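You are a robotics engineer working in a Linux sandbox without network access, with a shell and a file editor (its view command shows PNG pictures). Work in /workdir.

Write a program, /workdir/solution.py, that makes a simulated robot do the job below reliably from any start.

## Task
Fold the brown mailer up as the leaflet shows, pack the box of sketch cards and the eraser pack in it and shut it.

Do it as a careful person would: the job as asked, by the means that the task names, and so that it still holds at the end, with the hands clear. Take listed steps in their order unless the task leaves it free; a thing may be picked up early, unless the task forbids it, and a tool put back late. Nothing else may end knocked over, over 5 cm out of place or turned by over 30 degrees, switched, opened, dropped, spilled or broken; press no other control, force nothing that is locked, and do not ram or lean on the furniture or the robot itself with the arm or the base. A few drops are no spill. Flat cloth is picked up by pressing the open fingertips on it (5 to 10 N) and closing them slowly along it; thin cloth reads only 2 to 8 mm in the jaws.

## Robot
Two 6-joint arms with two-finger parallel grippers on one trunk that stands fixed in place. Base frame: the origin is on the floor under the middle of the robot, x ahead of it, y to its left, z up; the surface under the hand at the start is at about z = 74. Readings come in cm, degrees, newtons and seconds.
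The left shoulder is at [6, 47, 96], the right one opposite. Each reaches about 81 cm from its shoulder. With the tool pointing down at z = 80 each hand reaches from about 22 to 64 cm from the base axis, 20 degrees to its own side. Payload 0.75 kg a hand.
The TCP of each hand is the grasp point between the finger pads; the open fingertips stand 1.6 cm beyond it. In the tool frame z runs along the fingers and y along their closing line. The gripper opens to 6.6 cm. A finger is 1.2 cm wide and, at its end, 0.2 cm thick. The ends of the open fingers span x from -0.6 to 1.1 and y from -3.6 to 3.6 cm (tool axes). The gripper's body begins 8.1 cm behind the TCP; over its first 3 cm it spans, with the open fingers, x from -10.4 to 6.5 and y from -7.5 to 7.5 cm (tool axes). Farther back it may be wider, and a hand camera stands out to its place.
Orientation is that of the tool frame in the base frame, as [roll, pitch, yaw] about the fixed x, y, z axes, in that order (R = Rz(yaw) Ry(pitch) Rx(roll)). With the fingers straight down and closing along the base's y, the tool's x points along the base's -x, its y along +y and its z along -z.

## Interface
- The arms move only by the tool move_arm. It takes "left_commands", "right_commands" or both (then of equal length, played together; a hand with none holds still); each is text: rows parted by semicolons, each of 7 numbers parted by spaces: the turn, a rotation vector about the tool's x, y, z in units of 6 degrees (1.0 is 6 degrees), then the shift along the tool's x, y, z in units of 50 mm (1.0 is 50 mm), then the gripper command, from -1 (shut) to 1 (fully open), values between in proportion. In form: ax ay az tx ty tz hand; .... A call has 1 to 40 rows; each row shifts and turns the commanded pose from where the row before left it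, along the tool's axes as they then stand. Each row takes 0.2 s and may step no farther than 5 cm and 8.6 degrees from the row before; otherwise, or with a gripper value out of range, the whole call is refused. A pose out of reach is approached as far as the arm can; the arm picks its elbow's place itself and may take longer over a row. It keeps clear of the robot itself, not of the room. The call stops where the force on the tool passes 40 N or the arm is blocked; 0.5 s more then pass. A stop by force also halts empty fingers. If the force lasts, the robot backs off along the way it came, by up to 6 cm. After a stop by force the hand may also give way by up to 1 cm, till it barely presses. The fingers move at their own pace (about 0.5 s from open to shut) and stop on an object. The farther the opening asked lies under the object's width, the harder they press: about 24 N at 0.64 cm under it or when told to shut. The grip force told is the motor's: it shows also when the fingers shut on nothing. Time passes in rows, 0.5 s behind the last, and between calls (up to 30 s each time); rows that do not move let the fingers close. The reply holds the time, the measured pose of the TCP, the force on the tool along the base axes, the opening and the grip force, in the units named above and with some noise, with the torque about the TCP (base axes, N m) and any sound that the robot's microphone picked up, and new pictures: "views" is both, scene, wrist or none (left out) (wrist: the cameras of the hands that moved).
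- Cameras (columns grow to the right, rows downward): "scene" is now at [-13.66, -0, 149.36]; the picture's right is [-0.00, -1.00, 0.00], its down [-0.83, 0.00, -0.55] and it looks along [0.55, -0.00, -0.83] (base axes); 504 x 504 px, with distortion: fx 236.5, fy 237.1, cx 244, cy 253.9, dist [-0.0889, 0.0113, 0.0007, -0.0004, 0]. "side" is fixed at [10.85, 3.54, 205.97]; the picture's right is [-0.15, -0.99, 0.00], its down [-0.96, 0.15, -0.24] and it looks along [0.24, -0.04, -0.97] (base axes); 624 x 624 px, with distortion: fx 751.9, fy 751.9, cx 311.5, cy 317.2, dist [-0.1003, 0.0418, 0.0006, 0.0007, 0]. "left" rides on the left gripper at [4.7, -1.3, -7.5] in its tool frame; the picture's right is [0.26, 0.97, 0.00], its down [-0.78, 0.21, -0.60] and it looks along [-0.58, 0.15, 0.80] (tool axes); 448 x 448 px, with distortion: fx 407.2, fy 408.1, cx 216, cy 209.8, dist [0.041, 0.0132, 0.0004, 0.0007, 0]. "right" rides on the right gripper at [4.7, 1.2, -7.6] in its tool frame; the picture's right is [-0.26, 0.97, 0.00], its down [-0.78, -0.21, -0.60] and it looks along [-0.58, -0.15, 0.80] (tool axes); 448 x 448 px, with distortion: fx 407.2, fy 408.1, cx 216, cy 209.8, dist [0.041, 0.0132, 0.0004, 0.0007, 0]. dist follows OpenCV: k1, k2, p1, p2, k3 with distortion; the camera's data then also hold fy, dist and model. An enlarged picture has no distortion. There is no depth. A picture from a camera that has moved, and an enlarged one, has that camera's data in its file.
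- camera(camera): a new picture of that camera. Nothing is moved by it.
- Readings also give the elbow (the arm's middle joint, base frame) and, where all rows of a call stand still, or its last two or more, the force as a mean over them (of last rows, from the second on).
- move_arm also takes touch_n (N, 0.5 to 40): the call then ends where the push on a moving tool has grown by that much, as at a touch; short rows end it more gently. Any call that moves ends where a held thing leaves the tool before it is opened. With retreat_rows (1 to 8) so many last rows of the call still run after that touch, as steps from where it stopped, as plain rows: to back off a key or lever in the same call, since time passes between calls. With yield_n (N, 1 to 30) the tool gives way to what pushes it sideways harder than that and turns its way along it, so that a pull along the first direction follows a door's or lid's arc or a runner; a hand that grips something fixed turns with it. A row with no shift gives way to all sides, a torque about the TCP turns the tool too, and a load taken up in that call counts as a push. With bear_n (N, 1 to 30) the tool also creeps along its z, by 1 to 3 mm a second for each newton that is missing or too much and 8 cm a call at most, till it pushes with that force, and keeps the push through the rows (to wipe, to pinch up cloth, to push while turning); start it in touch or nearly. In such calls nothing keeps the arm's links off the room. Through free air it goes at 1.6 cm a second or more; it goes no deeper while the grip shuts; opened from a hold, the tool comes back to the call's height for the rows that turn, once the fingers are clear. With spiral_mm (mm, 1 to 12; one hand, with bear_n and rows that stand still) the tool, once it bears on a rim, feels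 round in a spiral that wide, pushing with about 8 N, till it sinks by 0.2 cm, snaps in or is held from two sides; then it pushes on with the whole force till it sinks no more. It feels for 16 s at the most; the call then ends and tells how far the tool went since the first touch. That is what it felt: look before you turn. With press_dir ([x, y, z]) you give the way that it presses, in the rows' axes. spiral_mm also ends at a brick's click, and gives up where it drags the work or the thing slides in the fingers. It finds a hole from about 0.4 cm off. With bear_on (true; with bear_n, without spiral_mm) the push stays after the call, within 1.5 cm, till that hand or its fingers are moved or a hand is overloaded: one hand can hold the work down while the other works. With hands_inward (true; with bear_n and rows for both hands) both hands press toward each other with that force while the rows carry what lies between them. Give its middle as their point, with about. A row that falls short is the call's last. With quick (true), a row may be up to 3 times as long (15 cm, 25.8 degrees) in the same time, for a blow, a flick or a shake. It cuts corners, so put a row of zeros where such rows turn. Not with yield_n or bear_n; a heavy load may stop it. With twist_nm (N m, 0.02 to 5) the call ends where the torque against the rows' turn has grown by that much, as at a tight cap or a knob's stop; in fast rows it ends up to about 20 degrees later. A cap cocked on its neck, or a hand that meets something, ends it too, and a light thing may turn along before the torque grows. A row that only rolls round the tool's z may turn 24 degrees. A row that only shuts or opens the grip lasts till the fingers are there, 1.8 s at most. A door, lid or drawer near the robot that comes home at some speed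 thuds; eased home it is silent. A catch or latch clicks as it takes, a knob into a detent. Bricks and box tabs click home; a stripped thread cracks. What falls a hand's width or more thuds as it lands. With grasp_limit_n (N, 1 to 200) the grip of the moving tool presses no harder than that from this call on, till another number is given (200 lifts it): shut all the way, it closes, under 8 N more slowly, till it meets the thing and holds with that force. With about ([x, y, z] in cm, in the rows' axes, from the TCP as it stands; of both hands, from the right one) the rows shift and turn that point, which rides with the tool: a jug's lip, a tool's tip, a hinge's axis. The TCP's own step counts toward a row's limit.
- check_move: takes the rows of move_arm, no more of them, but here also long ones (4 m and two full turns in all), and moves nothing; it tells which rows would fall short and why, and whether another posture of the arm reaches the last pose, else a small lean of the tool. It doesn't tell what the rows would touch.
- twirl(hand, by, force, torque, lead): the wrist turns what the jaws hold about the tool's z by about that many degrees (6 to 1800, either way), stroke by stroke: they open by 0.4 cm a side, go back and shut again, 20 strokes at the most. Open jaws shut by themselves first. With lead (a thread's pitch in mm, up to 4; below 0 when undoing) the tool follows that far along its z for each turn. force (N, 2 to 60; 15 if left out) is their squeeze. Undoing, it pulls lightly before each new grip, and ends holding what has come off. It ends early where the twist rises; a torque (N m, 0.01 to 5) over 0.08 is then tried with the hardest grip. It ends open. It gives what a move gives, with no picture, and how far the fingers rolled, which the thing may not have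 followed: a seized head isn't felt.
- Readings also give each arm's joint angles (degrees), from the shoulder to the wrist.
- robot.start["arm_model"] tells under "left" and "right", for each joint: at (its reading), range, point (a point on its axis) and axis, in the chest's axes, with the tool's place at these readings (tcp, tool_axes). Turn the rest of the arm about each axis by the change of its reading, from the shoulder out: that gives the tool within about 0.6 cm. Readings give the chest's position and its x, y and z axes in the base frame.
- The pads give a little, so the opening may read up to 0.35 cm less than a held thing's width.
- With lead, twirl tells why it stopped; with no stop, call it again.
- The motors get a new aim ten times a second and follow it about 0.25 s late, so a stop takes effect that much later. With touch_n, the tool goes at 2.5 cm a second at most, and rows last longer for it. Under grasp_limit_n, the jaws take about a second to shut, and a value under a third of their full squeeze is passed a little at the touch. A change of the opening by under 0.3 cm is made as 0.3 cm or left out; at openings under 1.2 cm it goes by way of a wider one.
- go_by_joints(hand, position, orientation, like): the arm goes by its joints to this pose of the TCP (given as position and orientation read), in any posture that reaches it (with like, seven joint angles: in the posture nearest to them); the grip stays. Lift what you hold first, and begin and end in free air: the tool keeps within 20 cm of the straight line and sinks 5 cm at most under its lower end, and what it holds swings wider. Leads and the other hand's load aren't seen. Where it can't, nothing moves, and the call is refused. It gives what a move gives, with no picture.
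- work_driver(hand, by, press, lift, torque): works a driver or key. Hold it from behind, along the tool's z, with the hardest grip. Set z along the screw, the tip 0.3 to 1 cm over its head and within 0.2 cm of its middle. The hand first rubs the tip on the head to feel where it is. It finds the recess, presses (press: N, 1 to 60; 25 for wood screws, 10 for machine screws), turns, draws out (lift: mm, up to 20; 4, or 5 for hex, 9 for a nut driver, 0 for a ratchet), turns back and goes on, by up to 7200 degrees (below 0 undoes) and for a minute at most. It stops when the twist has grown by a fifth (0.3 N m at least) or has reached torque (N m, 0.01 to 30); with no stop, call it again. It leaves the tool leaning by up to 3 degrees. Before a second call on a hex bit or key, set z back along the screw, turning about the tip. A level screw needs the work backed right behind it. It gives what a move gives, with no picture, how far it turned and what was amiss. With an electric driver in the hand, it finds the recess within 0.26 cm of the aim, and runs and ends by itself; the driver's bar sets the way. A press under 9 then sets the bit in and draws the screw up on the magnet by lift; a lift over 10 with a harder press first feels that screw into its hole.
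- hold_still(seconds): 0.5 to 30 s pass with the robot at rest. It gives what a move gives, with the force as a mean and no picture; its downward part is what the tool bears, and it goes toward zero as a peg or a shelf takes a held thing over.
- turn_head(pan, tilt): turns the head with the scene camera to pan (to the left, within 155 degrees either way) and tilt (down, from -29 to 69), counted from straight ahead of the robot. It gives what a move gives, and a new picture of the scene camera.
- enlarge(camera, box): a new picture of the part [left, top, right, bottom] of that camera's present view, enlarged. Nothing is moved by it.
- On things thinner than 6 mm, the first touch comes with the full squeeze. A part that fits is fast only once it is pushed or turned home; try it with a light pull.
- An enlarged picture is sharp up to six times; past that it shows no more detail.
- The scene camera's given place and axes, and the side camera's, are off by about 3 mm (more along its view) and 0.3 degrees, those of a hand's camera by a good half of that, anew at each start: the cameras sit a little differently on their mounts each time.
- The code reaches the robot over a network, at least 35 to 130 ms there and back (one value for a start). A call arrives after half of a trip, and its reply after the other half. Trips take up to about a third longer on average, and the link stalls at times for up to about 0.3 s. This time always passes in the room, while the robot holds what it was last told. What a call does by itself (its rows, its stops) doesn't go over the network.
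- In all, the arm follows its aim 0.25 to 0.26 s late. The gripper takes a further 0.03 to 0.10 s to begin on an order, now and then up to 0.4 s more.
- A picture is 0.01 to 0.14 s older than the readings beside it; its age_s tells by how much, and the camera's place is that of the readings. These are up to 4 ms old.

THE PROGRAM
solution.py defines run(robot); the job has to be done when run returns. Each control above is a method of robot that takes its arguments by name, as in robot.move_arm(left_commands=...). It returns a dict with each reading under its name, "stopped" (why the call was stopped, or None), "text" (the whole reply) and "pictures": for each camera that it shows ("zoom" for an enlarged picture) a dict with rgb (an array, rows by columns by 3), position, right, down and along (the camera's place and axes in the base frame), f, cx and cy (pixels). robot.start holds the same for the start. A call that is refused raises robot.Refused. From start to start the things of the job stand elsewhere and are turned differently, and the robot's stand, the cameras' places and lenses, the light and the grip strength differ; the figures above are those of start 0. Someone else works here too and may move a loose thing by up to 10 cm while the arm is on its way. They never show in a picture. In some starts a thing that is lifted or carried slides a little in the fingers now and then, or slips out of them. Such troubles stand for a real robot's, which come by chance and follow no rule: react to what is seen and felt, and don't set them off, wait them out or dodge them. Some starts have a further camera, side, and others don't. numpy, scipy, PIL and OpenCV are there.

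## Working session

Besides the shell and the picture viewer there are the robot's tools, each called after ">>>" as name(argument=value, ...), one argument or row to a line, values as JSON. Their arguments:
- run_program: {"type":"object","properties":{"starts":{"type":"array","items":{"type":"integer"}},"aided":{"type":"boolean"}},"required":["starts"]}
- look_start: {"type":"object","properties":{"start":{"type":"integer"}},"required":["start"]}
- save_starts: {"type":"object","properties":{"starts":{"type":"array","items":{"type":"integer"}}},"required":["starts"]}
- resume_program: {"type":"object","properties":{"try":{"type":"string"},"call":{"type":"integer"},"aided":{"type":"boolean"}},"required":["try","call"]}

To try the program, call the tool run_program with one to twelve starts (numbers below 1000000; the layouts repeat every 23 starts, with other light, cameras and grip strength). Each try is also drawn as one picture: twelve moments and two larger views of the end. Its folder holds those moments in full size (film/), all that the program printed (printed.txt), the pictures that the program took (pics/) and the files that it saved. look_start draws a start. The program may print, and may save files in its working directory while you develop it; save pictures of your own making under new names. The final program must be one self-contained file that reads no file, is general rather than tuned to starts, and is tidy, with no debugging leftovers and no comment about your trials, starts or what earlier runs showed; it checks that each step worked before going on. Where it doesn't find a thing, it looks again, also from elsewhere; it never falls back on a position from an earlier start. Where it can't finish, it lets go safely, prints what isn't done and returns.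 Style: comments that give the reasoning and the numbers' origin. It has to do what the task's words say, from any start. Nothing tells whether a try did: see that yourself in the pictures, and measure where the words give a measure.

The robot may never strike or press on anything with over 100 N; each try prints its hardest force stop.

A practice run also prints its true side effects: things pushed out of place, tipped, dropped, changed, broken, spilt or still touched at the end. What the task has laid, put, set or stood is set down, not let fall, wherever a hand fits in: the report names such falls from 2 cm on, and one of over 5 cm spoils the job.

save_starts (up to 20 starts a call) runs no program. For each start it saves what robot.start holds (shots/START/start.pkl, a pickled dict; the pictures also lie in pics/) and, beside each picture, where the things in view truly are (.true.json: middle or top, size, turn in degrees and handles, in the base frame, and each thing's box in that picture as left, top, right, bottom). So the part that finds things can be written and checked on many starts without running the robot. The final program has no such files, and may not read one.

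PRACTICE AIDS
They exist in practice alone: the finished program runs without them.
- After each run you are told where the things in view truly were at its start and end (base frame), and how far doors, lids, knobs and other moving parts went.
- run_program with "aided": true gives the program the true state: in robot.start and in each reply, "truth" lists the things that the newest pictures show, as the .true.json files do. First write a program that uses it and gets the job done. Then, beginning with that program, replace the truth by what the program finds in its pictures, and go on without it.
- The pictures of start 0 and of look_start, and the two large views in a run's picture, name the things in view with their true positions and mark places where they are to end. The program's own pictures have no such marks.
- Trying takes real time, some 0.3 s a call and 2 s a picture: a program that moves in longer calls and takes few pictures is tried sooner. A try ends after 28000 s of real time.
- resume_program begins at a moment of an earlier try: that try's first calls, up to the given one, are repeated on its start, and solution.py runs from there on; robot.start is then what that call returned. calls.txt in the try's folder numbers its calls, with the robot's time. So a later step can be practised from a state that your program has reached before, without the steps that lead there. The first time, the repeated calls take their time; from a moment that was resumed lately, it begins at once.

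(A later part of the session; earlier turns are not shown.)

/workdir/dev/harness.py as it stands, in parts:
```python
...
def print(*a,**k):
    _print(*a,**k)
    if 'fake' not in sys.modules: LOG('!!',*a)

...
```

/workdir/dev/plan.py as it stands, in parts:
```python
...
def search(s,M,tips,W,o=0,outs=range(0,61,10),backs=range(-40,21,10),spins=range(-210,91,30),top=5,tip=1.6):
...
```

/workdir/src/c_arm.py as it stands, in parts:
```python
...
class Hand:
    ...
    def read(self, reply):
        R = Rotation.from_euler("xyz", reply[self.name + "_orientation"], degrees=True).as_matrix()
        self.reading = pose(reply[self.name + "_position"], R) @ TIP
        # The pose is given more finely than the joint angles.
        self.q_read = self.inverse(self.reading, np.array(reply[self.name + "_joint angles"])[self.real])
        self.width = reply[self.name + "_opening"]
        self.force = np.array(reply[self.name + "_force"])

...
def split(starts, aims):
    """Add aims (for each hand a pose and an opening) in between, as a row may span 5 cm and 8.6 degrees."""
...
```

```bash
cd /workdir; cat src/g_fold.py
```

```text
# ---------------------------------------------------------------------------
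# Folding the tray. A crease springs back to about 0.6 of the angle at which it
# was held for 12 s, so whatever is to stay upright is first bent far beyond.
# Poses are worked out for the left side and mirrored for the right.
# ---------------------------------------------------------------------------

SET_TIME = 14           # seconds for which a crease is held
END = {"front": -1, "back": 1}      # the sign of u at each of these walls


def blend(x, table):
    """Interpolate the rows of a table by its first column."""
    table = np.array(table, float)
    return [np.interp(x, table[:, 0], column) for column in table[:, 1:].T]


def steps(a, b, size=10):
    """Angles from a to b, so close that the straight lines between them keep within 1 mm of a crease's arc."""
    return list(np.linspace(a, b, int(np.ceil(abs(b - a) / size)) + 1))


def edgewise(end, swivel):
    """A hand that pinches a flat panel from its left edge; the wrist swivels toward the given end."""
    return turn(Z, -end * swivel) @ np.array([[end, 0, 0], [0, 0, -1], [0, end, 0]])


class Fold(Sight):
    """The steps that make a tray of the blank. Each ends by noting the angles that it expects."""

    def locked(self, side):
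        return side in self.latched and self.angles["outer", side] > 80

    def drag(self, goal):
        """Slide the mailer to the pose goal, with a hand pressed on each side of it."""
        def spot(s):
            if self.locked(s):
                return pose([-2.5, s * 9.0, RIM_TOP], aim(s, 24, -5, 90))
            if self.angles["outer", s] > 12:
                return pose([-1.7, s * 4.5, CARD], aim(s, 22, -8, 90))
            return pose([4 if self.angles["back"] < 10 else 0, s * 13, CARD], aim(s, 18, 0, 0))     # under its middle

        track = [between(self.M, goal, f) for f in (0, 0.25, 0.5, 0.75, 1)]
        # Over the flat blank the hands need not turn with it.
        ways = {s: [M @ spot(s) if self.angles["front"] > 30 else pose((M @ spot(s))[:3, 3], spot(s)[:3, :3])
                    for M in track] for s in SIDES}
        above = {s: self.along(s, 0, 3 * self.locked(s), 8) for s in SIDES}
        self.come({s: [shifted(ways[s][0], above[s]), shifted(ways[s][0], above[s] / 8)] for s in SIDES}, 0)
        self.arms.move({s: ways[s][:1] * 2 for s in SIDES}, push={s: [0 * Z, -7 * Z] for s in SIDES}, speed=0.5)
        ends = {s: ways[s][-1][:3, 3] - self.arms[s].lag for s in SIDES}
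        self.arms.move({s: ways[s][1:] for s in SIDES}, speed=0.8)
        for _ in range(2):          # friction holds the soft arms back
            miss = {s: np.clip(ends[s] - self.arms[s].now[:3, 3], -1.5, 1.5) * [1, 1, 0] for s in SIDES}
            if max(map(norm, miss.values())) > 0.3:
                self.arms.move({s: shifted(self.arms[s].goal, miss[s]) for s in SIDES}, speed=0.3)
        slack = {s: shifted(self.arms[s].goal, -self.arms[s].lag * [1, 1, 0]) for s in SIDES}
        self.leave({s: [T, T, shifted(T, above[s] / 8), shifted(T, above[s])] for s, T in slack.items()},
                   push={s: [-7 * Z, 0 * Z] for s in SIDES})
        self.M = goal

    def pry_ear(self, side, name):
        """Raise a flat ear by the friction of a fingertip on its cut edge.

        Nothing gets under board that lies flat. Bent by 44 degrees, the ear's end stays about 1.4 cm up.
        """
        opening, force, top, outward = 4.2, 3.5, 44, self.along(side, 0, 1, 0)

        def at(angle, beyond=0.0):
            tip = apply(about([0, EAR_V, CARD / 2], turn(X, angle)), [END[name] * 8.0, 14.42 + beyond, 0.0])
            return finger(self.place(side, *tip, aim(side, 10 - 0.57 * angle, 0, 0)), opening, outward)

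        self.hold(-side, self.place(-side, END[name] * 8.3, 6, CARD, aim(-side, 25, 0, -90)), 3.0)
        self.come({side: [shifted(at(0, 0.6), 8 * Z), shifted(at(0, 0.6), Z)]}, opening)
        self.arms.move({side: [at(0, 0.6), at(0, 0.6), at(0), at(0)]}, speed=0.3,
                       push={side: [0 * Z, -2 * Z, -2 * Z, -force * outward]})
        angles = steps(0, top, 4)
        self.arms.move({side: [at(a) for a in angles]}, speed=0.25,
                       push={side: [self.along(side, 0, -force * cos(a), -force * sin(a)) for a in angles]})
        self.arms.move({side: [at(top), at(top, 1.0)]}, push={side: 0 * Z}, speed=0.5)
        self.leave({side: [shifted(at(top, 1.5), 6 * Z)]})
        self.unhold(-side)

    def raise_wall(self, side, name):
        """Get a finger under the ear that is pried up, pinch it, and swing the front or back wall up by it."""
        end, ear, first, peak = END[name], (name + " ear", LEFT), max(0, self.angles[name]), 135
        grasp = [3.7, 1.6]              # the fingertips' distance from the wall's crease and from the ear's

        def bend(wall):
            """The ear's angle that keeps the hand above the table."""
            return np.interp(wall, (30, 60, 90, 150), (29, 17, 2, -28))

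        @noted(self, lambda wall: {name: wall, (ear[0], side): bend(wall)})
        def at(wall):
            F = panel_frames({name: wall, ear: bend(wall)})[ear]
            tip = [end * (HALF_U + grasp[0]), EAR_V + grasp[1], CARD / 2]
            return self.M @ mirrored(side, F @ pose(tip, edgewise(end, 36)))

        @noted(self, lambda wall, angle, *more: {name: max(wall, first), (ear[0], side): angle})
        def scoop(wall, angle, u, depth, opening, under=0.0):
            """The lower finger under the ear. It rises on its way in: pushed along the table, it would jam."""
            tip = folded(ear, {name: max(wall, first), ear: angle}, end * u, EAR_V + depth, -CARD / 2 - under)
            tip[2] = max(tip[2], np.interp(depth, (4.6, 6.3), (0.6, 0.4)))
            return finger(pose(apply(self.M, tip * [1, side, 1]), at(taken)[:3, :3]), opening, -Z)

        def load(wall):
            """What the wall's crease resists with."""
            return 2.5 * self.along(side, -end * sin(wall), 0, cos(wall))

        taken = max(30, first)
        # The other hand holds the floor down, leaning away from the wall's swing, near the end of its reach.
        v, R = (0, aim(-side, 0, -30, 0)) if name == "back" else (1, aim(-side, 0, -17, 180))
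        self.hold(-side, self.place(-side, -1, v + side * self.lane / 4, CARD, R), OPEN)
        start = scoop(0, 0, 8.4, 6.3, 3.5, 0.5)
        self.come({side: [shifted(start, 8 * Z), shifted(start, 0.8 * Z)]}, 3.5)
        self.arms.move({side: [start, scoop(0, 0, 8.4, 4.6, 3.5, 0.5), scoop(0, 20, 8.5, 4.3, 3.5, 0.3),
                               scoop(0, 36, 8.7, 4.0, 3.5, 0.1), scoop(0, 38, 9.6, 1.6, 3.5, 0.1),
                               scoop(4, 36, 9.6, 1.6, 2.2), scoop(16, 33, 9.6, 1.6, 1.5),
                               scoop(30, 30, 9.6, 1.6, 1.3), at(taken)]},
                       grip={side: [3.5] * 5 + [2.2, 1.5, 1.3, 0]},
                       push={side: [0 * Z] * 5 + [load(0), load(taken)]}, speed=0.4, rest=2)
        self.expect_card(side)
        for a, b in ((taken, max(taken, 55)), (max(taken, 55), 90)):
            self.arms.move({side: [at(w) for w in steps(a, b)]}, push={side: [load(w) for w in steps(a, b)]}, speed=0.6)
            # The ear slips in the fingers while it lines up with them.
            u, v, w = apply(inv(self.M), self.arms[side].now[:3, 3]) * [end, side, 1] - [HALF_U, EAR_V, CARD / 2]
            grasp[:] = u * cos(b) + w * sin(b), v / cos(bend(b))
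        self.expect_card(side)
        self.arms.move({side: at(90)}, push={side: -3 * Z})     # from here on this hand keeps the floor down itself
        self.unhold(-side)
        self.arms.move({side: [at(w) for w in steps(90, peak)]}, speed=0.6)
        self.robot.hold_still(seconds=5)
        self.arms.move({side: [at(w) for w in steps(peak, 75)]}, speed=0.6)
        self.arms.move({side: [at(75)] * 2}, push={side: 0 * Z}, grip={side: [0, 3.5]}, rest=1)
        self.leave({side: [at(75) @ pose(-8 * Z)]})
        self.angles[name], self.angles[ear[0], side] = 72, 0

    def set_wall(self, name, goal):
        """Slide the mailer to goal by a raised wall's ears, then bend the wall so far over that it stays upright."""
        end, ear, first, peak = END[name], (name + " ear", LEFT), self.angles[name], 161
        bent, least = {s: self.angles[ear[0], s] for s in SIDES}, np.interp(first, (60, 90), (15, -10))

        def bend(side, wall):
            """The ears turn back as the wall goes down, which keeps the wrists above the table."""
            return np.interp(wall, (min(first, 95), 120, 160), (np.clip(bent[side], least, 15), -26, -44))

        @noted(self, lambda side, wall: {name: wall, **{(ear[0], s): bend(s, wall) for s in SIDES}})
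        def at(side, wall):
            F = panel_frames({name: wall, ear: bend(side, wall)})[ear]
            return self.M @ mirrored(side, F @ pose([end * (HALF_U + 3.7), EAR_V + 1.3, CARD / 2], edgewise(end, 33)))

        def swing(a, b):
            self.arms.move({s: [at(s, w) for w in steps(a, b)] for s in SIDES}, speed=0.6,
                           push={s: [-np.interp(w, (85, 110, 150), (0, 3, 6)) * Z for w in steps(a, b)] for s in SIDES})

        self.come({s: [shifted(at(s, first) @ pose(-7 * Z), 5 * Z), at(s, first) @ pose(-6 * Z)] for s in SIDES}, 3.8)
        self.arms.move({s: at(s, first) for s in SIDES}, speed=1.2)
        self.pinch(*SIDES)
        start, ways = self.M, []
        for f in shares(4):
            self.M = between(start, goal, f)
            ways.append({s: at(s, first) for s in SIDES})
        self.arms.move({s: [way[s] for way in ways] for s in SIDES}, speed=0.7)
        swing(first, peak)
        self.robot.hold_still(seconds=SET_TIME)
        swing(peak, 92)
        self.arms.move({}, grip={s: 3.5 for s in SIDES}, push={s: 0 * Z for s in SIDES}, rest=2)
        self.leave({s: [at(s, 92) @ pose(-7 * Z)] for s in SIDES})
        self.angles.update({name: 91, **{(ear[0], s): -15 for s in SIDES}})

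    def hold_floor(self, side):
        """Hold the tray down from inside, leaning out of the other hand's way."""
        self.hold(side, self.place(side, -1.7, 3.2, CARD, aim(side, 22, -8, 90)))

    def fold_ear(self, side, name):
        """Sweep an ear round with one finger and pinch it flat against its wall; it springs back to a right angle."""
        end, ear, wall = END[name], (name + " ear", LEFT), self.angles[name]

        def gap(bend):
            """The other finger passes the wall's end with 1.5 cm to spare, then keeps just outside the wall."""
            return np.interp(bend, (45, 75, 100, 120, 150), (4.4, 5.4, 5.2, 3.6, 2.3))

        @noted(self, lambda bend: {(ear[0], side): max(bend, 0)})
        def at(bend):
            height, radius, lean = blend(bend, ((60, 1.5, 4.0, 45), (140, 2.9, 2.8, 59 if name == "back" else 45)))
            tip = folded(ear, {name: wall, ear: bend}, end * (HALF_U + height), EAR_V + radius, -CARD)
            tip[2] = max(tip[2], 1.3)
            # At first the hand leans away from the robot's plate, and in the end as the wall does.
            back = np.interp(bend, (0, 60, 120), (12 if name == "front" else 0, 0, end * (90 - wall)))
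            R = turn(Y, back) @ aim(LEFT, lean, 0, -90)
            return self.M @ mirrored(side, finger(pose(tip, R), gap(bend), -end * X))

        def sweep(a, b):
            bends = steps(a, b, 15)
            self.arms.move({side: [at(b) for b in bends]}, grip={side: [gap(b) for b in bends]}, speed=0.8)

        first = min(self.angles[ear[0], side], 60) - 25
        wide = shifted(at(first), self.along(side, 0.3 + 1.6 * end, 0, 0))      # well behind the ear's far end
        self.come({side: [shifted(wide @ pose(-6 * Z), 5 * Z), wide @ pose(-5 * Z)]}, gap(0))
        self.arms.move({side: wide}, speed=1)
        self.expect_at(side, within=1.2)
        sweep(first, 90)
        self.expect_at(side, within=1.8)
        sweep(90, 150)
        self.expect_at(side, within=1.5)
        self.arms.move({}, grip={side: 0}, rest=3)
        sweep(150, 75)
        self.leave({side: [at(75) @ pose(-9 * Z)]})
        self.angles[ear[0], side] = 92

    def lift_side(self, side):
        """Bend a side wall up, so that it stays well clear of the table.

        The other hand tilts the blank by its front wall, to let a finger in under the edge.
        """
        other, opening, top = -side, 3.5, 85

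        @noted(self, lambda angle, *more: {("outer", side): angle})
        def at(angle, beyond=0.0):
            radius, lean = blend(angle, ((0, 9.9, 42), (40, 8.8, 40), (85, 8.5, 25)))
            tip = [-3.2, HALF_V + (radius + beyond) * cos(angle), max(0.4, radius * sin(angle))]
            return finger(self.place(side, *tip, aim(side, lean, 0, 0)), opening, -Z)

        wall = self.place(other, -HALF_U - 2.7 * cos(self.angles["front"]), 2.5, 2.8, aim(other, 10, 0, 90))
        tilted = shifted(about(wall[:3, 3], turn(self.along(side, side, 0, 0), 3)) @ wall, 1.5 * Z)
        self.come({other: [shifted(wall, 8 * Z), shifted(wall, 3.5 * Z)],
                   side: [shifted(at(0, 2.6), 8 * Z), shifted(at(0, 2.6), 2 * Z)]}, opening)
        self.arms.move({other: wall, side: at(0, 2.6)}, speed=1)
        self.pinch(other)
        self.arms.move({other: tilted}, speed=0.4)
        self.arms.move({side: at(0)}, speed=0.5)
        self.arms.move({side: [at(10), at(20)], other: wall}, push={other: [0 * Z, -6 * Z]}, speed=0.5)
        self.arms.move({side: [at(a) for a in steps(20, top)]}, speed=0.8)
        self.arms.move({side: [at(a) for a in steps(top, 30)] + [at(30) @ pose(-5 * Z)]}, speed=1.5)
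        self.arms.move({}, grip={other: opening}, push={other: 0 * Z}, rest=1)
        self.leave({s: [shifted(self.arms[s].goal, 8 * Z)] for s in SIDES})
        self.angles["outer", side] = 37

    def roll_side(self, side):
        """Stand a side wall up, roll its inner half over the ears and latch it.

        The upper finger leads the inner wall round; from half way the lower one holds the outer wall upright.
        A waypoint holds the wall's angle, the inner wall's roll, where along it the upper finger is,
        the hand's lean and twist, and the opening.
        """
        def creases(wall, roll, side=LEFT):
            rim = np.interp(roll, (0, 20, 113, 180), (0, 11, 99, 95))       # the rim's crease gives first
            return {("outer", side): wall, ("rim", side): rim, ("inner", side): roll - rim}

        def touch(wall, roll, u=0.0):
            """Half way the finger leads nearer to the crease, so that the lower one passes 2 cm outside the rim."""
            radius = np.interp(roll, (20, 35, 87, 113), (4.1, 3.5, 3.5, 4.1))
            return folded(("inner", LEFT), creases(wall, roll), u, 15.3 + radius, -CARD)

        @noted(self, lambda wall, roll, *more: creases(wall, roll, side))
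        def at(wall, roll, u, lean, twist, opening):
            T = pose(touch(wall, roll, u), aim(LEFT, lean, 0, twist - 180))
            return self.M @ mirrored(side, finger(T, opening, Z - Y))

        def upright(roll):
            _, v, w = touch(90, roll)
            lean = np.clip(np.degrees(np.arctan2(w - 3.2, 9.5 - v)), 0, 30)
            twist = np.interp(lean, (15, 30), (0, 24))
            span = np.interp(roll, (61, 87, 100), (12, 10.2, 9.5)) - v      # to where the lower finger is to be
            return 90, roll, -2.4, lean, twist, min(OPEN, span / cos(lean) / cos(twist))

        first, inward = min(self.angles["outer", side], 60) - 12, 0 * Z
        bent = self.angles["rim", side] + self.angles["inner", side]
        if bent < 20:           # the fingers begin side by side, to keep the hand's body off the table
            rising = (first, 0, -2.4, 50, 85, 1.3), (first + 20, 15, -2.4, 48, 75, 1.3), (90, 20, -2.4, 36, 40, OPEN)
        elif bent < 65:         # a wall that is bent already is met farther in, and gives by some 25 degrees more
            rising = (first, bent, -2.4, 30, 48, OPEN), (90, bent + 25, -2.4, 30, 24, OPEN)
        else:                   # sprung back from a full roll, it is so limp that the lower finger has to stand it up
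            rising, inward = ((first + 5, 114, 0.2, 40, 50, OPEN), upright(102)), self.along(side, 0, -3, 0)
        way = [(a, *blend(a, rising)) for a in steps(rising[0][0], 90)]
        rolling = [upright(max(roll, way[-1][1])) for roll in steps(35, 165, 13)]
        start = at(*way[0])
        self.latched.discard(side)
        self.hold_floor(-side)
        self.come({side: [shifted(start, self.along(side, 0, 5, 8)), shifted(start, self.along(side, 0, 4, 0))]},
                  way[0][-1])
        for part in (way, rolling[:5], rolling[5:8], rolling[8:]):
            # The lower finger has to rub down the outer wall, against about 7 N.
            self.arms.move({side: [at(*p) for p in part]}, grip={side: [p[-1] for p in part]}, speed=0.6,
                           push={side: [inward - np.interp(p[1], (90, 135), (0, 7)) * Z for p in part]})
            self.expect_at(side, within=3)
        self.latch_side(side)
        self.unhold(-side)
        self.angles.update({("outer", side): 89.5, ("rim", side): 84, ("inner", side): 95})

    def latch_side(self, side):
        """Pinch the wall that the fingers have rolled in till its tabs click into the floor, and let go."""
        def rocked(lean):
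            return self.place(side, -2.4, 8.97, 1.3, aim(side, lean, 0, 180))

        self.arms.move({side: rocked(-3)}, grip={side: 2.0}, push={side: 0 * Z}, speed=0.4)
        # The tabs drag on the floor on their way to the slots: rocking the pinch with a light lift gets them on.
        for _ in range(3):
            self.arms.move({}, grip={side: 0}, rest=1)
            self.arms.move({side: rocked(5)}, push={side: 2 * Z}, speed=0.25, rest=2)
            if self.arms[side].width < 1.2:         # two walls with an ear between them
                self.latched.add(side)
                break
            self.arms.move({side: rocked(-3)}, grip={side: self.arms[side].width + 0.3}, push={side: 0 * Z}, speed=0.4)
        self.arms.move({side: rocked(-6)}, push={side: -6 * Z}, speed=0.25, rest=2)
        self.arms.move({side: rocked(0)}, grip={side: 1.6}, push={side: 0 * Z}, rest=2)
        self.arms.move({}, grip={side: 3}, rest=1)
        self.leave({side: [rocked(0) @ pose(-10 * Z)]})
```

View /workdir/runs/087_start96/film.png

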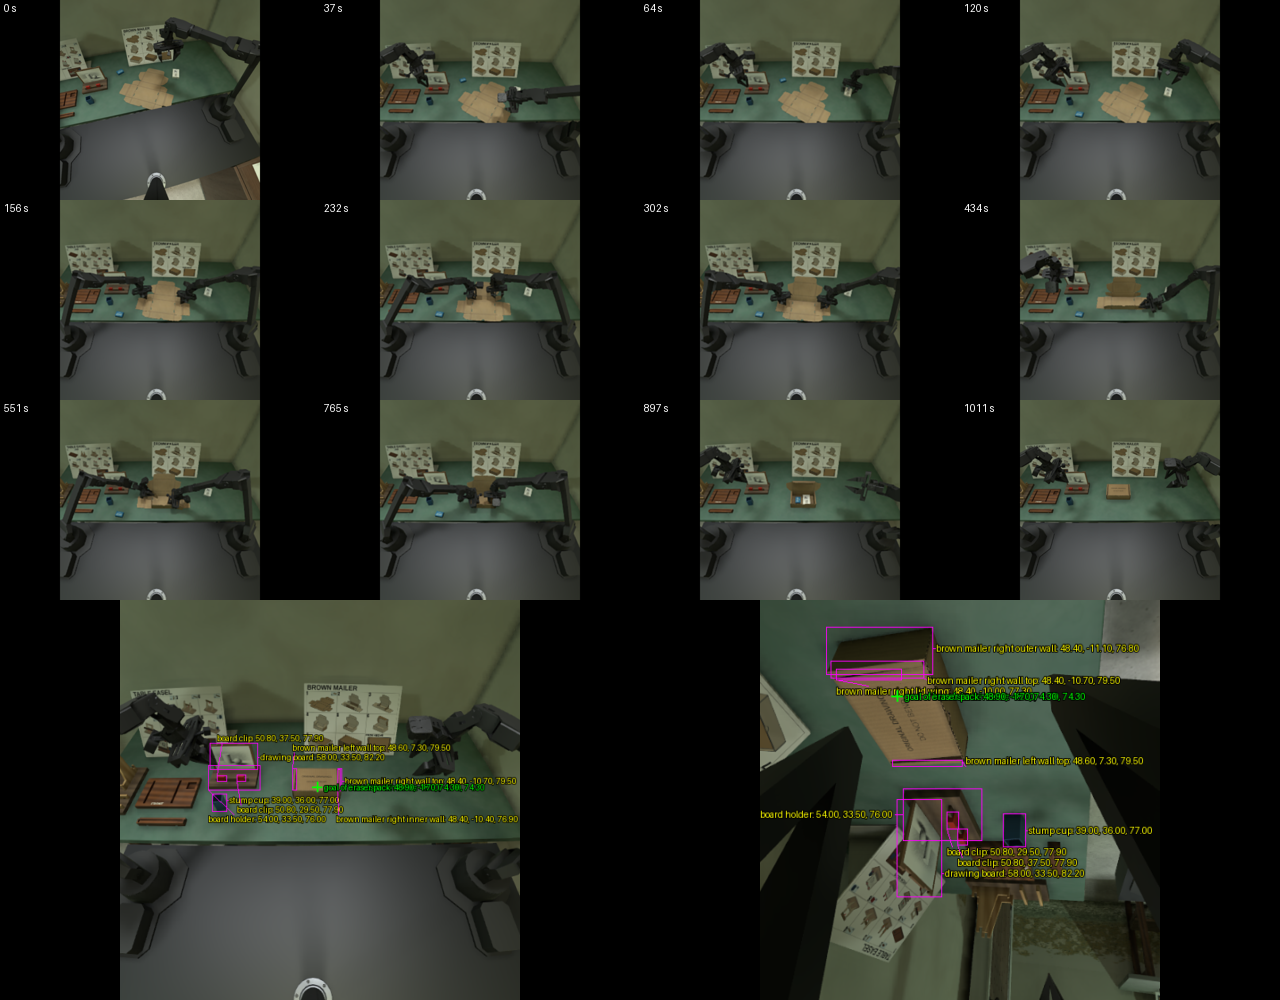

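```bash
cd /workdir; python3 - <<'PY'
import glob,re
for d in sorted(glob.glob('runs/0[6-8]*')):
    try: L=open(d+'/log.txt').read().split('\n')
    except: continue
    st=None; n={}; seq=[]; last=None; pend=False
    for l in L:
        if l.startswith('===='): st=l.split()[-1]
        if re.search(r'leave:\d+<drag',l): n[st]=n.get(st,0)+1; pend=True
        m=re.match(r'LOOK #\d+ t\d+ \((\S+) (\S+) (\S+)\)',l)
        if m:
            cur=tuple(map(float,m.groups()))
            if pend and st=='3' and last: seq.append('(%.1f %.1f %.0f)>(%.1f %.1f %.0f)'%(last+cur))
            last=cur; pend=False
    if '3' in n: print(d[5:],n,' '.join(seq[:3]))
PY
```

```text
061_start23 {'3': 1, '4': 1} (31.9 -3.2 -17)>(32.9 -5.2 -2)
061_start24 {'3': 1, '4': 1} (39.6 -13.8 2)>(35.0 -6.7 1)
061_start25 {'3': 1, '4': 1} (35.4 1.2 -7)>(34.0 0.1 -1)
061_start28 {'3': 3, '4': 1} (37.3 9.1 -19)>(34.5 1.7 -4) (34.5 1.7 -4)>(34.3 0.6 -1) (34.9 0.9 -5)>(35.8 -0.0 -1)
061_start30 {'3': 2, '4': 1} (31.8 4.2 4)>(33.0 0.1 0) (34.7 0.8 -10)>(35.5 0.0 0)
061_start33 {'3': 1, '4': 1} (31.2 2.8 1)>(32.6 0.3 -1)
061_start4 {'3': 4, '4': 1} (35.8 -5.3 -30)>(35.4 -5.2 -7) (35.4 -5.2 -7)>(35.0 -5.2 -5) (35.0 -5.2 -5)>(34.9 -5.1 -4)
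061_start50 {'3': 2, '4': 2} (36.0 -5.2 -30)>(34.8 -5.1 -6) (34.8 -5.1 -6)>(34.8 -5.2 -4)
069_start26 {'3': 1, '4': 1} (33.0 -0.8 -31)>(34.6 -0.1 -3)
069_start27 {'3': 4, '4': 1, '11': 4} (35.8 -5.3 -30)>(35.5 -5.2 -7) (35.5 -5.2 -7)>(35.3 -5.2 -6) (35.3 -5.2 -6)>(35.1 -5.0 -5)
069_start29 {'3': 2, '4': 1} (34.0 -2.2 -17)>(34.4 -0.1 -3) (34.5 -0.0 -5)>(35.2 0.0 -2)
069_start31 {'3': 2, '4': 2} (34.2 1.4 -12)>(34.3 0.1 -1) (35.2 0.1 -5)>(36.0 0.3 -1)
069_start32 {'3': 1, '4': 1} (31.2 -7.1 12)>(32.5 -5.1 -0)
069_start34 {'3': 2, '4': 2} (37.0 -6.1 8)>(34.8 -1.2 2) (34.7 -1.6 1)>(35.5 -0.5 2)
069_start46 {'3': 2, '4': 1} (31.9 -3.3 -17)>(33.0 -4.7 -3) (33.5 -4.4 -7)>(33.3 -5.1 -2)
069_start47 {'3': 2, '4': 1} (39.6 -13.7 2)>(35.2 -6.8 1) (35.2 -6.8 1)>(34.5 -5.7 0)
074_start48 {'3': 1, '4': 1} (35.4 1.2 -7)>(34.2 0.2 -1)
074_start49 {'3': 2, '4': 1, '5': 1} (33.0 -0.8 -31)>(34.4 0.0 -3) (34.5 -0.2 -5)>(35.8 0.4 -0)
074_start51 {'3': 2, '4': 1, '8': 5} (37.2 9.1 -19)>(34.4 1.5 -3) (35.7 1.6 -12)>(35.7 0.0 -1)
074_start53 {'3': 1, '4': 1} (31.7 4.1 3)>(32.8 0.3 0)
074_start55 {'3': 1, '4': 1} (31.1 -7.1 12)>(32.5 -5.7 0)
074_start56 {'3': 2, '4': 1} (31.2 2.7 2)>(32.6 0.2 -0) (34.6 0.8 -12)>(35.6 0.2 -1)
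074_start57 {'3': 2, '4': 1} (36.9 -6.0 8)>(34.5 -0.9 1) (35.9 -0.6 -7)>(36.0 0.2 -2)
074_start73 {'3': 3, '4': 1} (35.8 -5.2 -30)>(35.2 -5.5 -4) (35.2 -5.5 -4)>(35.0 -5.3 -3) (35.7 -5.6 -8)>(36.0 -5.6 -0)
082_start54 {'3': 1, '4': 1} (34.1 1.3 -12)>(34.2 -0.1 -0)
082_start69 {'3': 1, '4': 1} (31.8 -3.3 -17)>(32.8 -5.0 -2)
082_start70 {'3': 2, '4': 1} (39.6 -13.8 2)>(35.0 -6.8 1) (35.0 -6.8 1)>(34.4 -6.0 0)
082_start71 {'3': 2, '4': 1} (35.4 1.2 -7)>(34.2 0.3 -1) (35.3 0.4 -8)>(35.7 -0.0 0)
082_start72 {'3': 2, '4': 1} (33.0 -0.9 -31)>(34.2 0.0 -6) (34.2 0.0 -6)>(34.5 0.5 -2)
082_start74 {'3': 2, '4': 1} (37.2 9.1 -19)>(34.3 1.5 -3) (34.7 1.3 -5)>(35.5 0.2 -1)
082_start78 {'3': 2, '4': 1, '10': 1} (31.3 -7.2 12)>(32.6 -5.7 0) (34.4 -5.8 -11)>(35.7 -5.4 1)
082_start80 {'3': 2, '4': 1} (37.1 -6.0 8)>(34.7 -1.4 2) (34.9 -1.6 0)>(35.8 -0.1 1)
087_start52 {'3': 2, '4': 1} (33.9 -2.2 -17)>(34.8 -0.2 -3) (36.4 0.2 -14)>(36.2 -0.5 -3)
087_start75 {'3': 2, '4': 1} (34.0 -2.1 -17)>(34.5 -0.1 -3) (34.6 -0.1 -5)>(35.7 -0.1 0)
087_start76 {'3': 2, '4': 1} (31.7 4.1 4)>(32.9 0.3 -1) (34.3 0.9 -10)>(35.8 0.1 -1)
087_start77 {'3': 1, '4': 1} (34.1 1.3 -12)>(34.1 -0.1 -1)
087_start79 {'3': 1, '4': 1} (31.2 2.7 2)>(32.7 0.2 -0)
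087_start92 {'3': 2, '4': 1} (31.9 -3.2 -17)>(32.9 -5.0 -2) (33.9 -5.0 -8)>(35.5 -5.4 0)
087_start93 {'3': 1, '4': 1} (39.5 -13.8 2)>(35.0 -6.2 0)
087_start96 {'3': 7, '4': 1} (35.8 -5.2 -30)>(36.0 -4.7 -11) (36.0 -4.7 -11)>(35.9 -4.9 -8) (35.9 -4.9 -8)>(35.5 -5.1 -6)
```

```bash
cd /workdir; cat src/c_arm.py
```

```text
# ---------------------------------------------------------------------------
# The arms
# ---------------------------------------------------------------------------

TIP = pose([0.25, 0.0, 1.55])   # the middle of the fingertips, in the tool frame
OPEN = 6.6
DOWN = np.diag([-1.0, 1.0, -1.0])
# Measured on the arms: friction leaves each joint so many degrees behind its aim,
# the arm's weight puts it off by so many more, and it gives one radian to so many N m.
JOINT_LAG = np.array([0.28, 0.66, 0.45, 0.13, 0.12, 0.35])
JOINT_SAG = np.array([0.0, -0.6, 0.1, 0.0, -0.3, 0.0])
JOINT_STIFFNESS = np.array([65, 230, 220, 20, 95, 8])


def aim(side, out=0.0, back=0.0, spin=0.0):
    """A hand's orientation, mirrored for the right hand.

    From fingers down and closing along v, the hand spins about the vertical
    (at -90 the fingers close along u and the hand camera looks inward). Then
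    the wrist leans back (to +u) and out (to the hand's own side).
    """
    return turn(X, -side * out) @ turn(Y, back) @ turn(Z, side * spin) @ DOWN


def mirrored(side, T):
    """The pose for either hand that matches the left hand's pose T."""
    return np.diag([1, side, 1, 1]) @ T @ np.diag([1, side, 1, 1])


def shifted(T, by):
    return pose(by) @ T


class Hand:
    """One arm. Its poses are those of the fingertips' middle, where they truly are."""

    def __init__(self, side, start):
        self.side, self.name = side, NAME[side]
        model = start["arm_model"][self.name]
        chest = pose(start["chest position"], np.array(start["chest axes"]).T)
        # The model lists seven joints, of which one has no axis.
        self.real = [k for k, axis in enumerate(model["axis"]) if norm(axis) > 0.5]
        self.at = np.array(model["at"])[self.real]
        self.limits = np.array(model["range"])[self.real]
        self.points = apply(chest, model["point"])[self.real]
        self.axes = np.array([unit(model["axis"][k]) for k in self.real]) @ chest[:3, :3].T
        tool = Rotation.from_matrix(np.array(model["tool_axes"]).T).as_matrix()
        self.home = chest @ pose(model["tcp"], tool) @ TIP
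        self.offsets = np.zeros(6)      # true joint angles minus their readings
        self.mount = np.eye(4)          # the hand camera's true pose in the frame of its given one
        self.opening = start[self.name + "_opening"]
        self.sag = JOINT_SAG.copy()
        self.barred = []                # poses at which the arm could get no farther
        self.read(start)
        self.adopt(self.forward(self.q_read + self.sag))

    def forward(self, q, jacobian=False):
        T, axes, points = np.eye(4), [], []
        for axis, point, angle in zip(self.axes, self.points, q - self.at):
            axes.append(T[:3, :3] @ axis)
            points.append(apply(T, point))
            T = T @ about(point, turn(axis, angle))
        T = T @ self.home
        if not jacobian:
            return T
        return T, np.vstack([np.cross(axes, T[:3, 3] - np.array(points)).T, np.array(axes).T])

    def inverse(self, goal, q, free=np.ones(6, bool)):
        """The joint angles near q that reach goal, or come closest, with the free joints (damped Newton steps)."""
        # A radian counts as the hand's length; with a joint short, the fingertips' place goes first.
        weight = np.repeat([1, 20 if free.all() else 3], 3)
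        for _ in range(60):
            T, J = self.forward(q, True)
            miss = weight * np.r_[goal[:3, 3] - T[:3, 3], np.radians(turn_vector(goal[:3, :3] @ T[:3, :3].T))]
            if norm(miss) < 1e-3:
                break
            J = J * weight[:, None] * free
            step = np.linalg.solve(J.T @ J + (0.02 + norm(miss)) * np.eye(6), J.T @ miss)
            q = q + np.degrees(step) * min(1.0, 0.3 / np.abs(step).max())
        return q

    def posture(self, goal):
        """The joint angles for goal that lie within the joints' ranges, with the wrist bent down."""
        q = self.q_goal + self.offsets
        for f in shares(4):
            q = self.inverse(between(self.goal, goal, f), q)
        if q[4] < 0:
            q = q * [1, 1, 1, 1, -1, 1] + [0, 0, 0, 180, 0, 180]
        return self.inverse(goal, (q + 180) % 360 - 180)

    def swing(self, goal):
        """Waypoints to goal, on a straight line, that turn the hand the way round that its joints allow."""
        start, first, last = self.goal, self.q_goal + self.offsets, self.posture(goal)
        count = int(np.abs(last - first).max() / 25) + 1
        return [pose(between(start, goal, f)[:3, 3], self.forward(first + (last - first) * f)[:3, :3])
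                for f in shares(count)]

    def read(self, reply):
        R = Rotation.from_euler("xyz", reply[self.name + "_orientation"], degrees=True).as_matrix()
        self.reading = pose(reply[self.name + "_position"], R) @ TIP
        # The pose is given more finely than the joint angles.
        self.q_read = self.inverse(self.reading, np.array(reply[self.name + "_joint angles"])[self.real])
        self.width = reply[self.name + "_opening"]
        self.force = np.array(reply[self.name + "_force"])

    def adopt(self, sent):
        """Go on from the present pose; sent is the pose that the robot takes for commanded."""
        self.sent, self.q_goal = sent, self.q_read
        self.way, self.push = np.zeros(6), np.zeros(3)

    @property
    def now(self):
        return self.forward(self.q_read + self.offsets)

    @property
    def goal(self):
        return self.forward(self.q_goal + self.offsets)

    @property
    def lag(self):
        """From where the fingertips are to where they are meant to be."""
        return self.goal[:3, 3] - self.now[:3, 3]

    def command(self, goal, opening, push):
        """The pose to ask for, so that the fingertips get to goal and push with a force there.

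        Each joint is aimed ahead by its friction, its sag and its share of the push.
        """
        q = self.inverse(goal, self.q_goal + self.offsets) - self.offsets
        kept = np.clip(q, self.limits[:, 0] + 3, self.limits[:, 1] - 3)
        if 0 < np.abs(q - kept).max() < 12:         # a little less turn is better than a row that falls short
            q = self.inverse(goal, kept + self.offsets, kept == q) - self.offsets
        self.way = np.clip(self.way + (q - self.q_goal) / 0.1, -1, 1)       # the way each joint last turned
        torques = push @ self.forward(q + self.offsets, True)[1][:3] / 100
        self.q_goal, self.opening, self.push = q, opening, push
        return self.forward(q + self.sag + JOINT_LAG * self.way + np.degrees(torques / JOINT_STIFFNESS))


def row(A, B, opening):
    """The row of move_arm that takes the fingertips from A to B."""
    step = TIP @ inv(A) @ B @ inv(TIP)
    return [*turn_vector(step[:3, :3]) / 6, *step[:3, 3] / 5, np.clip(2 * opening / OPEN - 1, -1, 1)]


def split(starts, aims):
    """Add aims (for each hand a pose and an opening) in between, as a row may span 5 cm and 8.6 degrees."""
    parted = []
    for ends in aims:
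        rows = [row(A, *end) for A, end in zip(starts, ends)]
        parts = 1 + int(max(max(norm(r[:3]) / 1.4, norm(r[3:6]) / 0.97) for r in rows))
        parted += [[(between(A, B, f), opening) for A, (B, opening) in zip(starts, ends)] for f in shares(parts)]
        starts = [B for B, _ in ends]
    return parted


def finger(T, opening, way):
    """The hand's pose that puts one finger, the one on the side of the direction way, at T."""
    return T @ pose([0, -np.sign(T[:3, 1] @ way) * opening / 2, 0])


class Arms:
    """Both arms, moved together."""

    def __init__(self, robot):
        self.robot = robot
        self.hands = {s: Hand(s, robot.start) for s in SIDES}
        self.carrying = None            # the side of a hand that carries a thing
        self.cramped = False            # whether a row has fallen short, at a joint's end or the robot's body
        self.adrift = set(SIDES)        # the sides whose commanded poses are not known exactly

    def __getitem__(self, side):
        return self.hands[side]

    def move(self, paths, grip=None, push=None, speed=3.5, rest=0, free=False, **options):
        """Move the hands through their waypoints together, by up to speed cm a row.

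        paths gives each moving side a pose or a list of them. grip gives sides the
        opening, and push the force that they are to exert, as one value or one for
        each waypoint; both last till they are changed. After a move that ends free,
        what is left of the miss is taken for sag.
        """
        def listed(value):
            return value if isinstance(value, list) else [value]

        grip, push = grip or {}, push or {}
        sides = [s for s in SIDES if s in paths or s in grip or s in push]
        tracks = {s: [[self[s].goal] + listed(paths.get(s, [])), [self[s].push] + listed(push.get(s, [])),
                      [self[s].opening] + listed(grip.get(s, []))] for s in sides}
        rows = {s: [] for s in sides}
        for k in range(max(2, *(len(p) for s in sides for p in tracks[s])) - 1):
            ends = {s: [p[min(i, len(p) - 1)] for p in tracks[s] for i in (k, k + 1)] for s in sides}
            # A row takes at most 6 N more push, 2.5 cm of the jaws' way (their own pace) and 6.5 degrees of turn.
            count = max(max(norm(B[:3, 3] - A[:3, 3]) / speed, norm(G - F) / 6, abs(b - a) / 2.5,
                            norm(turn_vector(A[:3, :3].T @ B[:3, :3])) / min(6.5, 8 * speed))
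                        for A, B, F, G, a, b in ends.values())
            count = max(1, int(np.ceil(count - 1e-6)))
            for s, (A, B, F, G, a, b) in ends.items():
                rows[s] += [(between(A, B, f), a + (b - a) * f, F + (G - F) * f) for f in shares(count)]
        reply = self.play({s: r + r[-1:] * (rest + free) for s, r in rows.items()}, options)
        for s in sides if free else ():
            self[s].sag = self[s].sag + 0.4 * np.clip(self[s].q_goal - self[s].q_read, -0.6, 0.6)
        return reply

    def play(self, stages, options):
        """Send stages (pose, opening, push) as rows, 40 to a call."""
        sides = list(stages)
        aims = [[(self[s].command(*stage[k]), stage[k][1]) for k, s in enumerate(sides)]
                for stage in zip(*stages.values())]
        for _ in range(60):
            aims = split([self[s].sent for s in sides], aims)
            batch, commands = aims[:40], {}
            for k, s in enumerate(sides):
                starts = [self[s].sent] + [r[k][0] for r in batch]
                commands[NAME[s] + "_commands"] = "; ".join(
                    " ".join("%.5f" % n for n in row(A, *r[k])) for A, r in zip(starts, batch))
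            try:
                reply = self.robot.move_arm(**commands, **options)
            except self.robot.Refused as refusal:
                for s in sides:
                    self[s].adopt(self[s].sent)
                raise Trouble("a move was refused: %s" % refusal)
            for hand in self.hands.values():
                hand.read(reply)
            why = reply["stopped"] or ""
            # Card that springs off a finger ends the call as a lost load does; the rows go on from there.
            sprung = re.match(r"stopped in row (\d+).*left the tool", why)
            for k, s in enumerate(sides):
                self[s].sent = self[s].reading if why else batch[-1][k][0]
            short = [text for key, text in reply.items() if key.startswith(("left hand", "right hand"))]
            self.adrift.update(SIDES if why or short else ())
            self.cramped |= bool(short)
            if short or why and (self.carrying or not sprung):
                for s in sides:
                    self[s].adopt(self[s].reading)
                    self[s].barred += [self[s].now] if short else []
                raise Trouble("a move was cut short: %s" % (why or short[0]))
            for s in set(SIDES) - set(sides) if sprung else ():
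                self.renew_hold(s)
            aims = aims[int(sprung.group(1)) - 1 if sprung else 40:]
            if not aims:
                return reply
        raise Trouble("a move was stopped again and again")

    def renew_hold(self, side):
        """A stop may also take the push off a hand that stands still; a firm one shows above the joints' friction."""
        hand, push = self[side], self[side].push
        if norm(push) > 10 and -hand.force @ unit(push) < 0.5 * norm(push):
            hand.sent = hand.reading
            self.play({side: [(hand.goal, hand.opening, f * push) for f in shares(3)]}, {})

    def settle(self, *sides):
        """At the start and after a stop, the commanded poses lie up to 1 cm from where they are noted.

        A move by the joints, however short, puts that right: it ends with the pose that is read as the commanded one.
        """
        for s in sorted(self.adrift.intersection(sides)):
            hand, like = self[s], np.zeros(7)
            T, like[hand.real] = hand.forward(hand.q_read + hand.sag) @ inv(TIP), hand.q_read
            angles = Rotation.from_matrix(T[:3, :3]).as_euler("xyz", degrees=True)
            try:
                hand.read(self.robot.go_by_joints(hand=hand.name, position=T[:3, 3].tolist(),
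                                                  orientation=angles.tolist(), like=like.tolist()))
            except self.robot.Refused:
                hand.adopt(T @ TIP)         # the next best guess: the command lies above the reading by the sag
            else:
                hand.adopt(hand.reading)
                self.adrift.discard(s)
```

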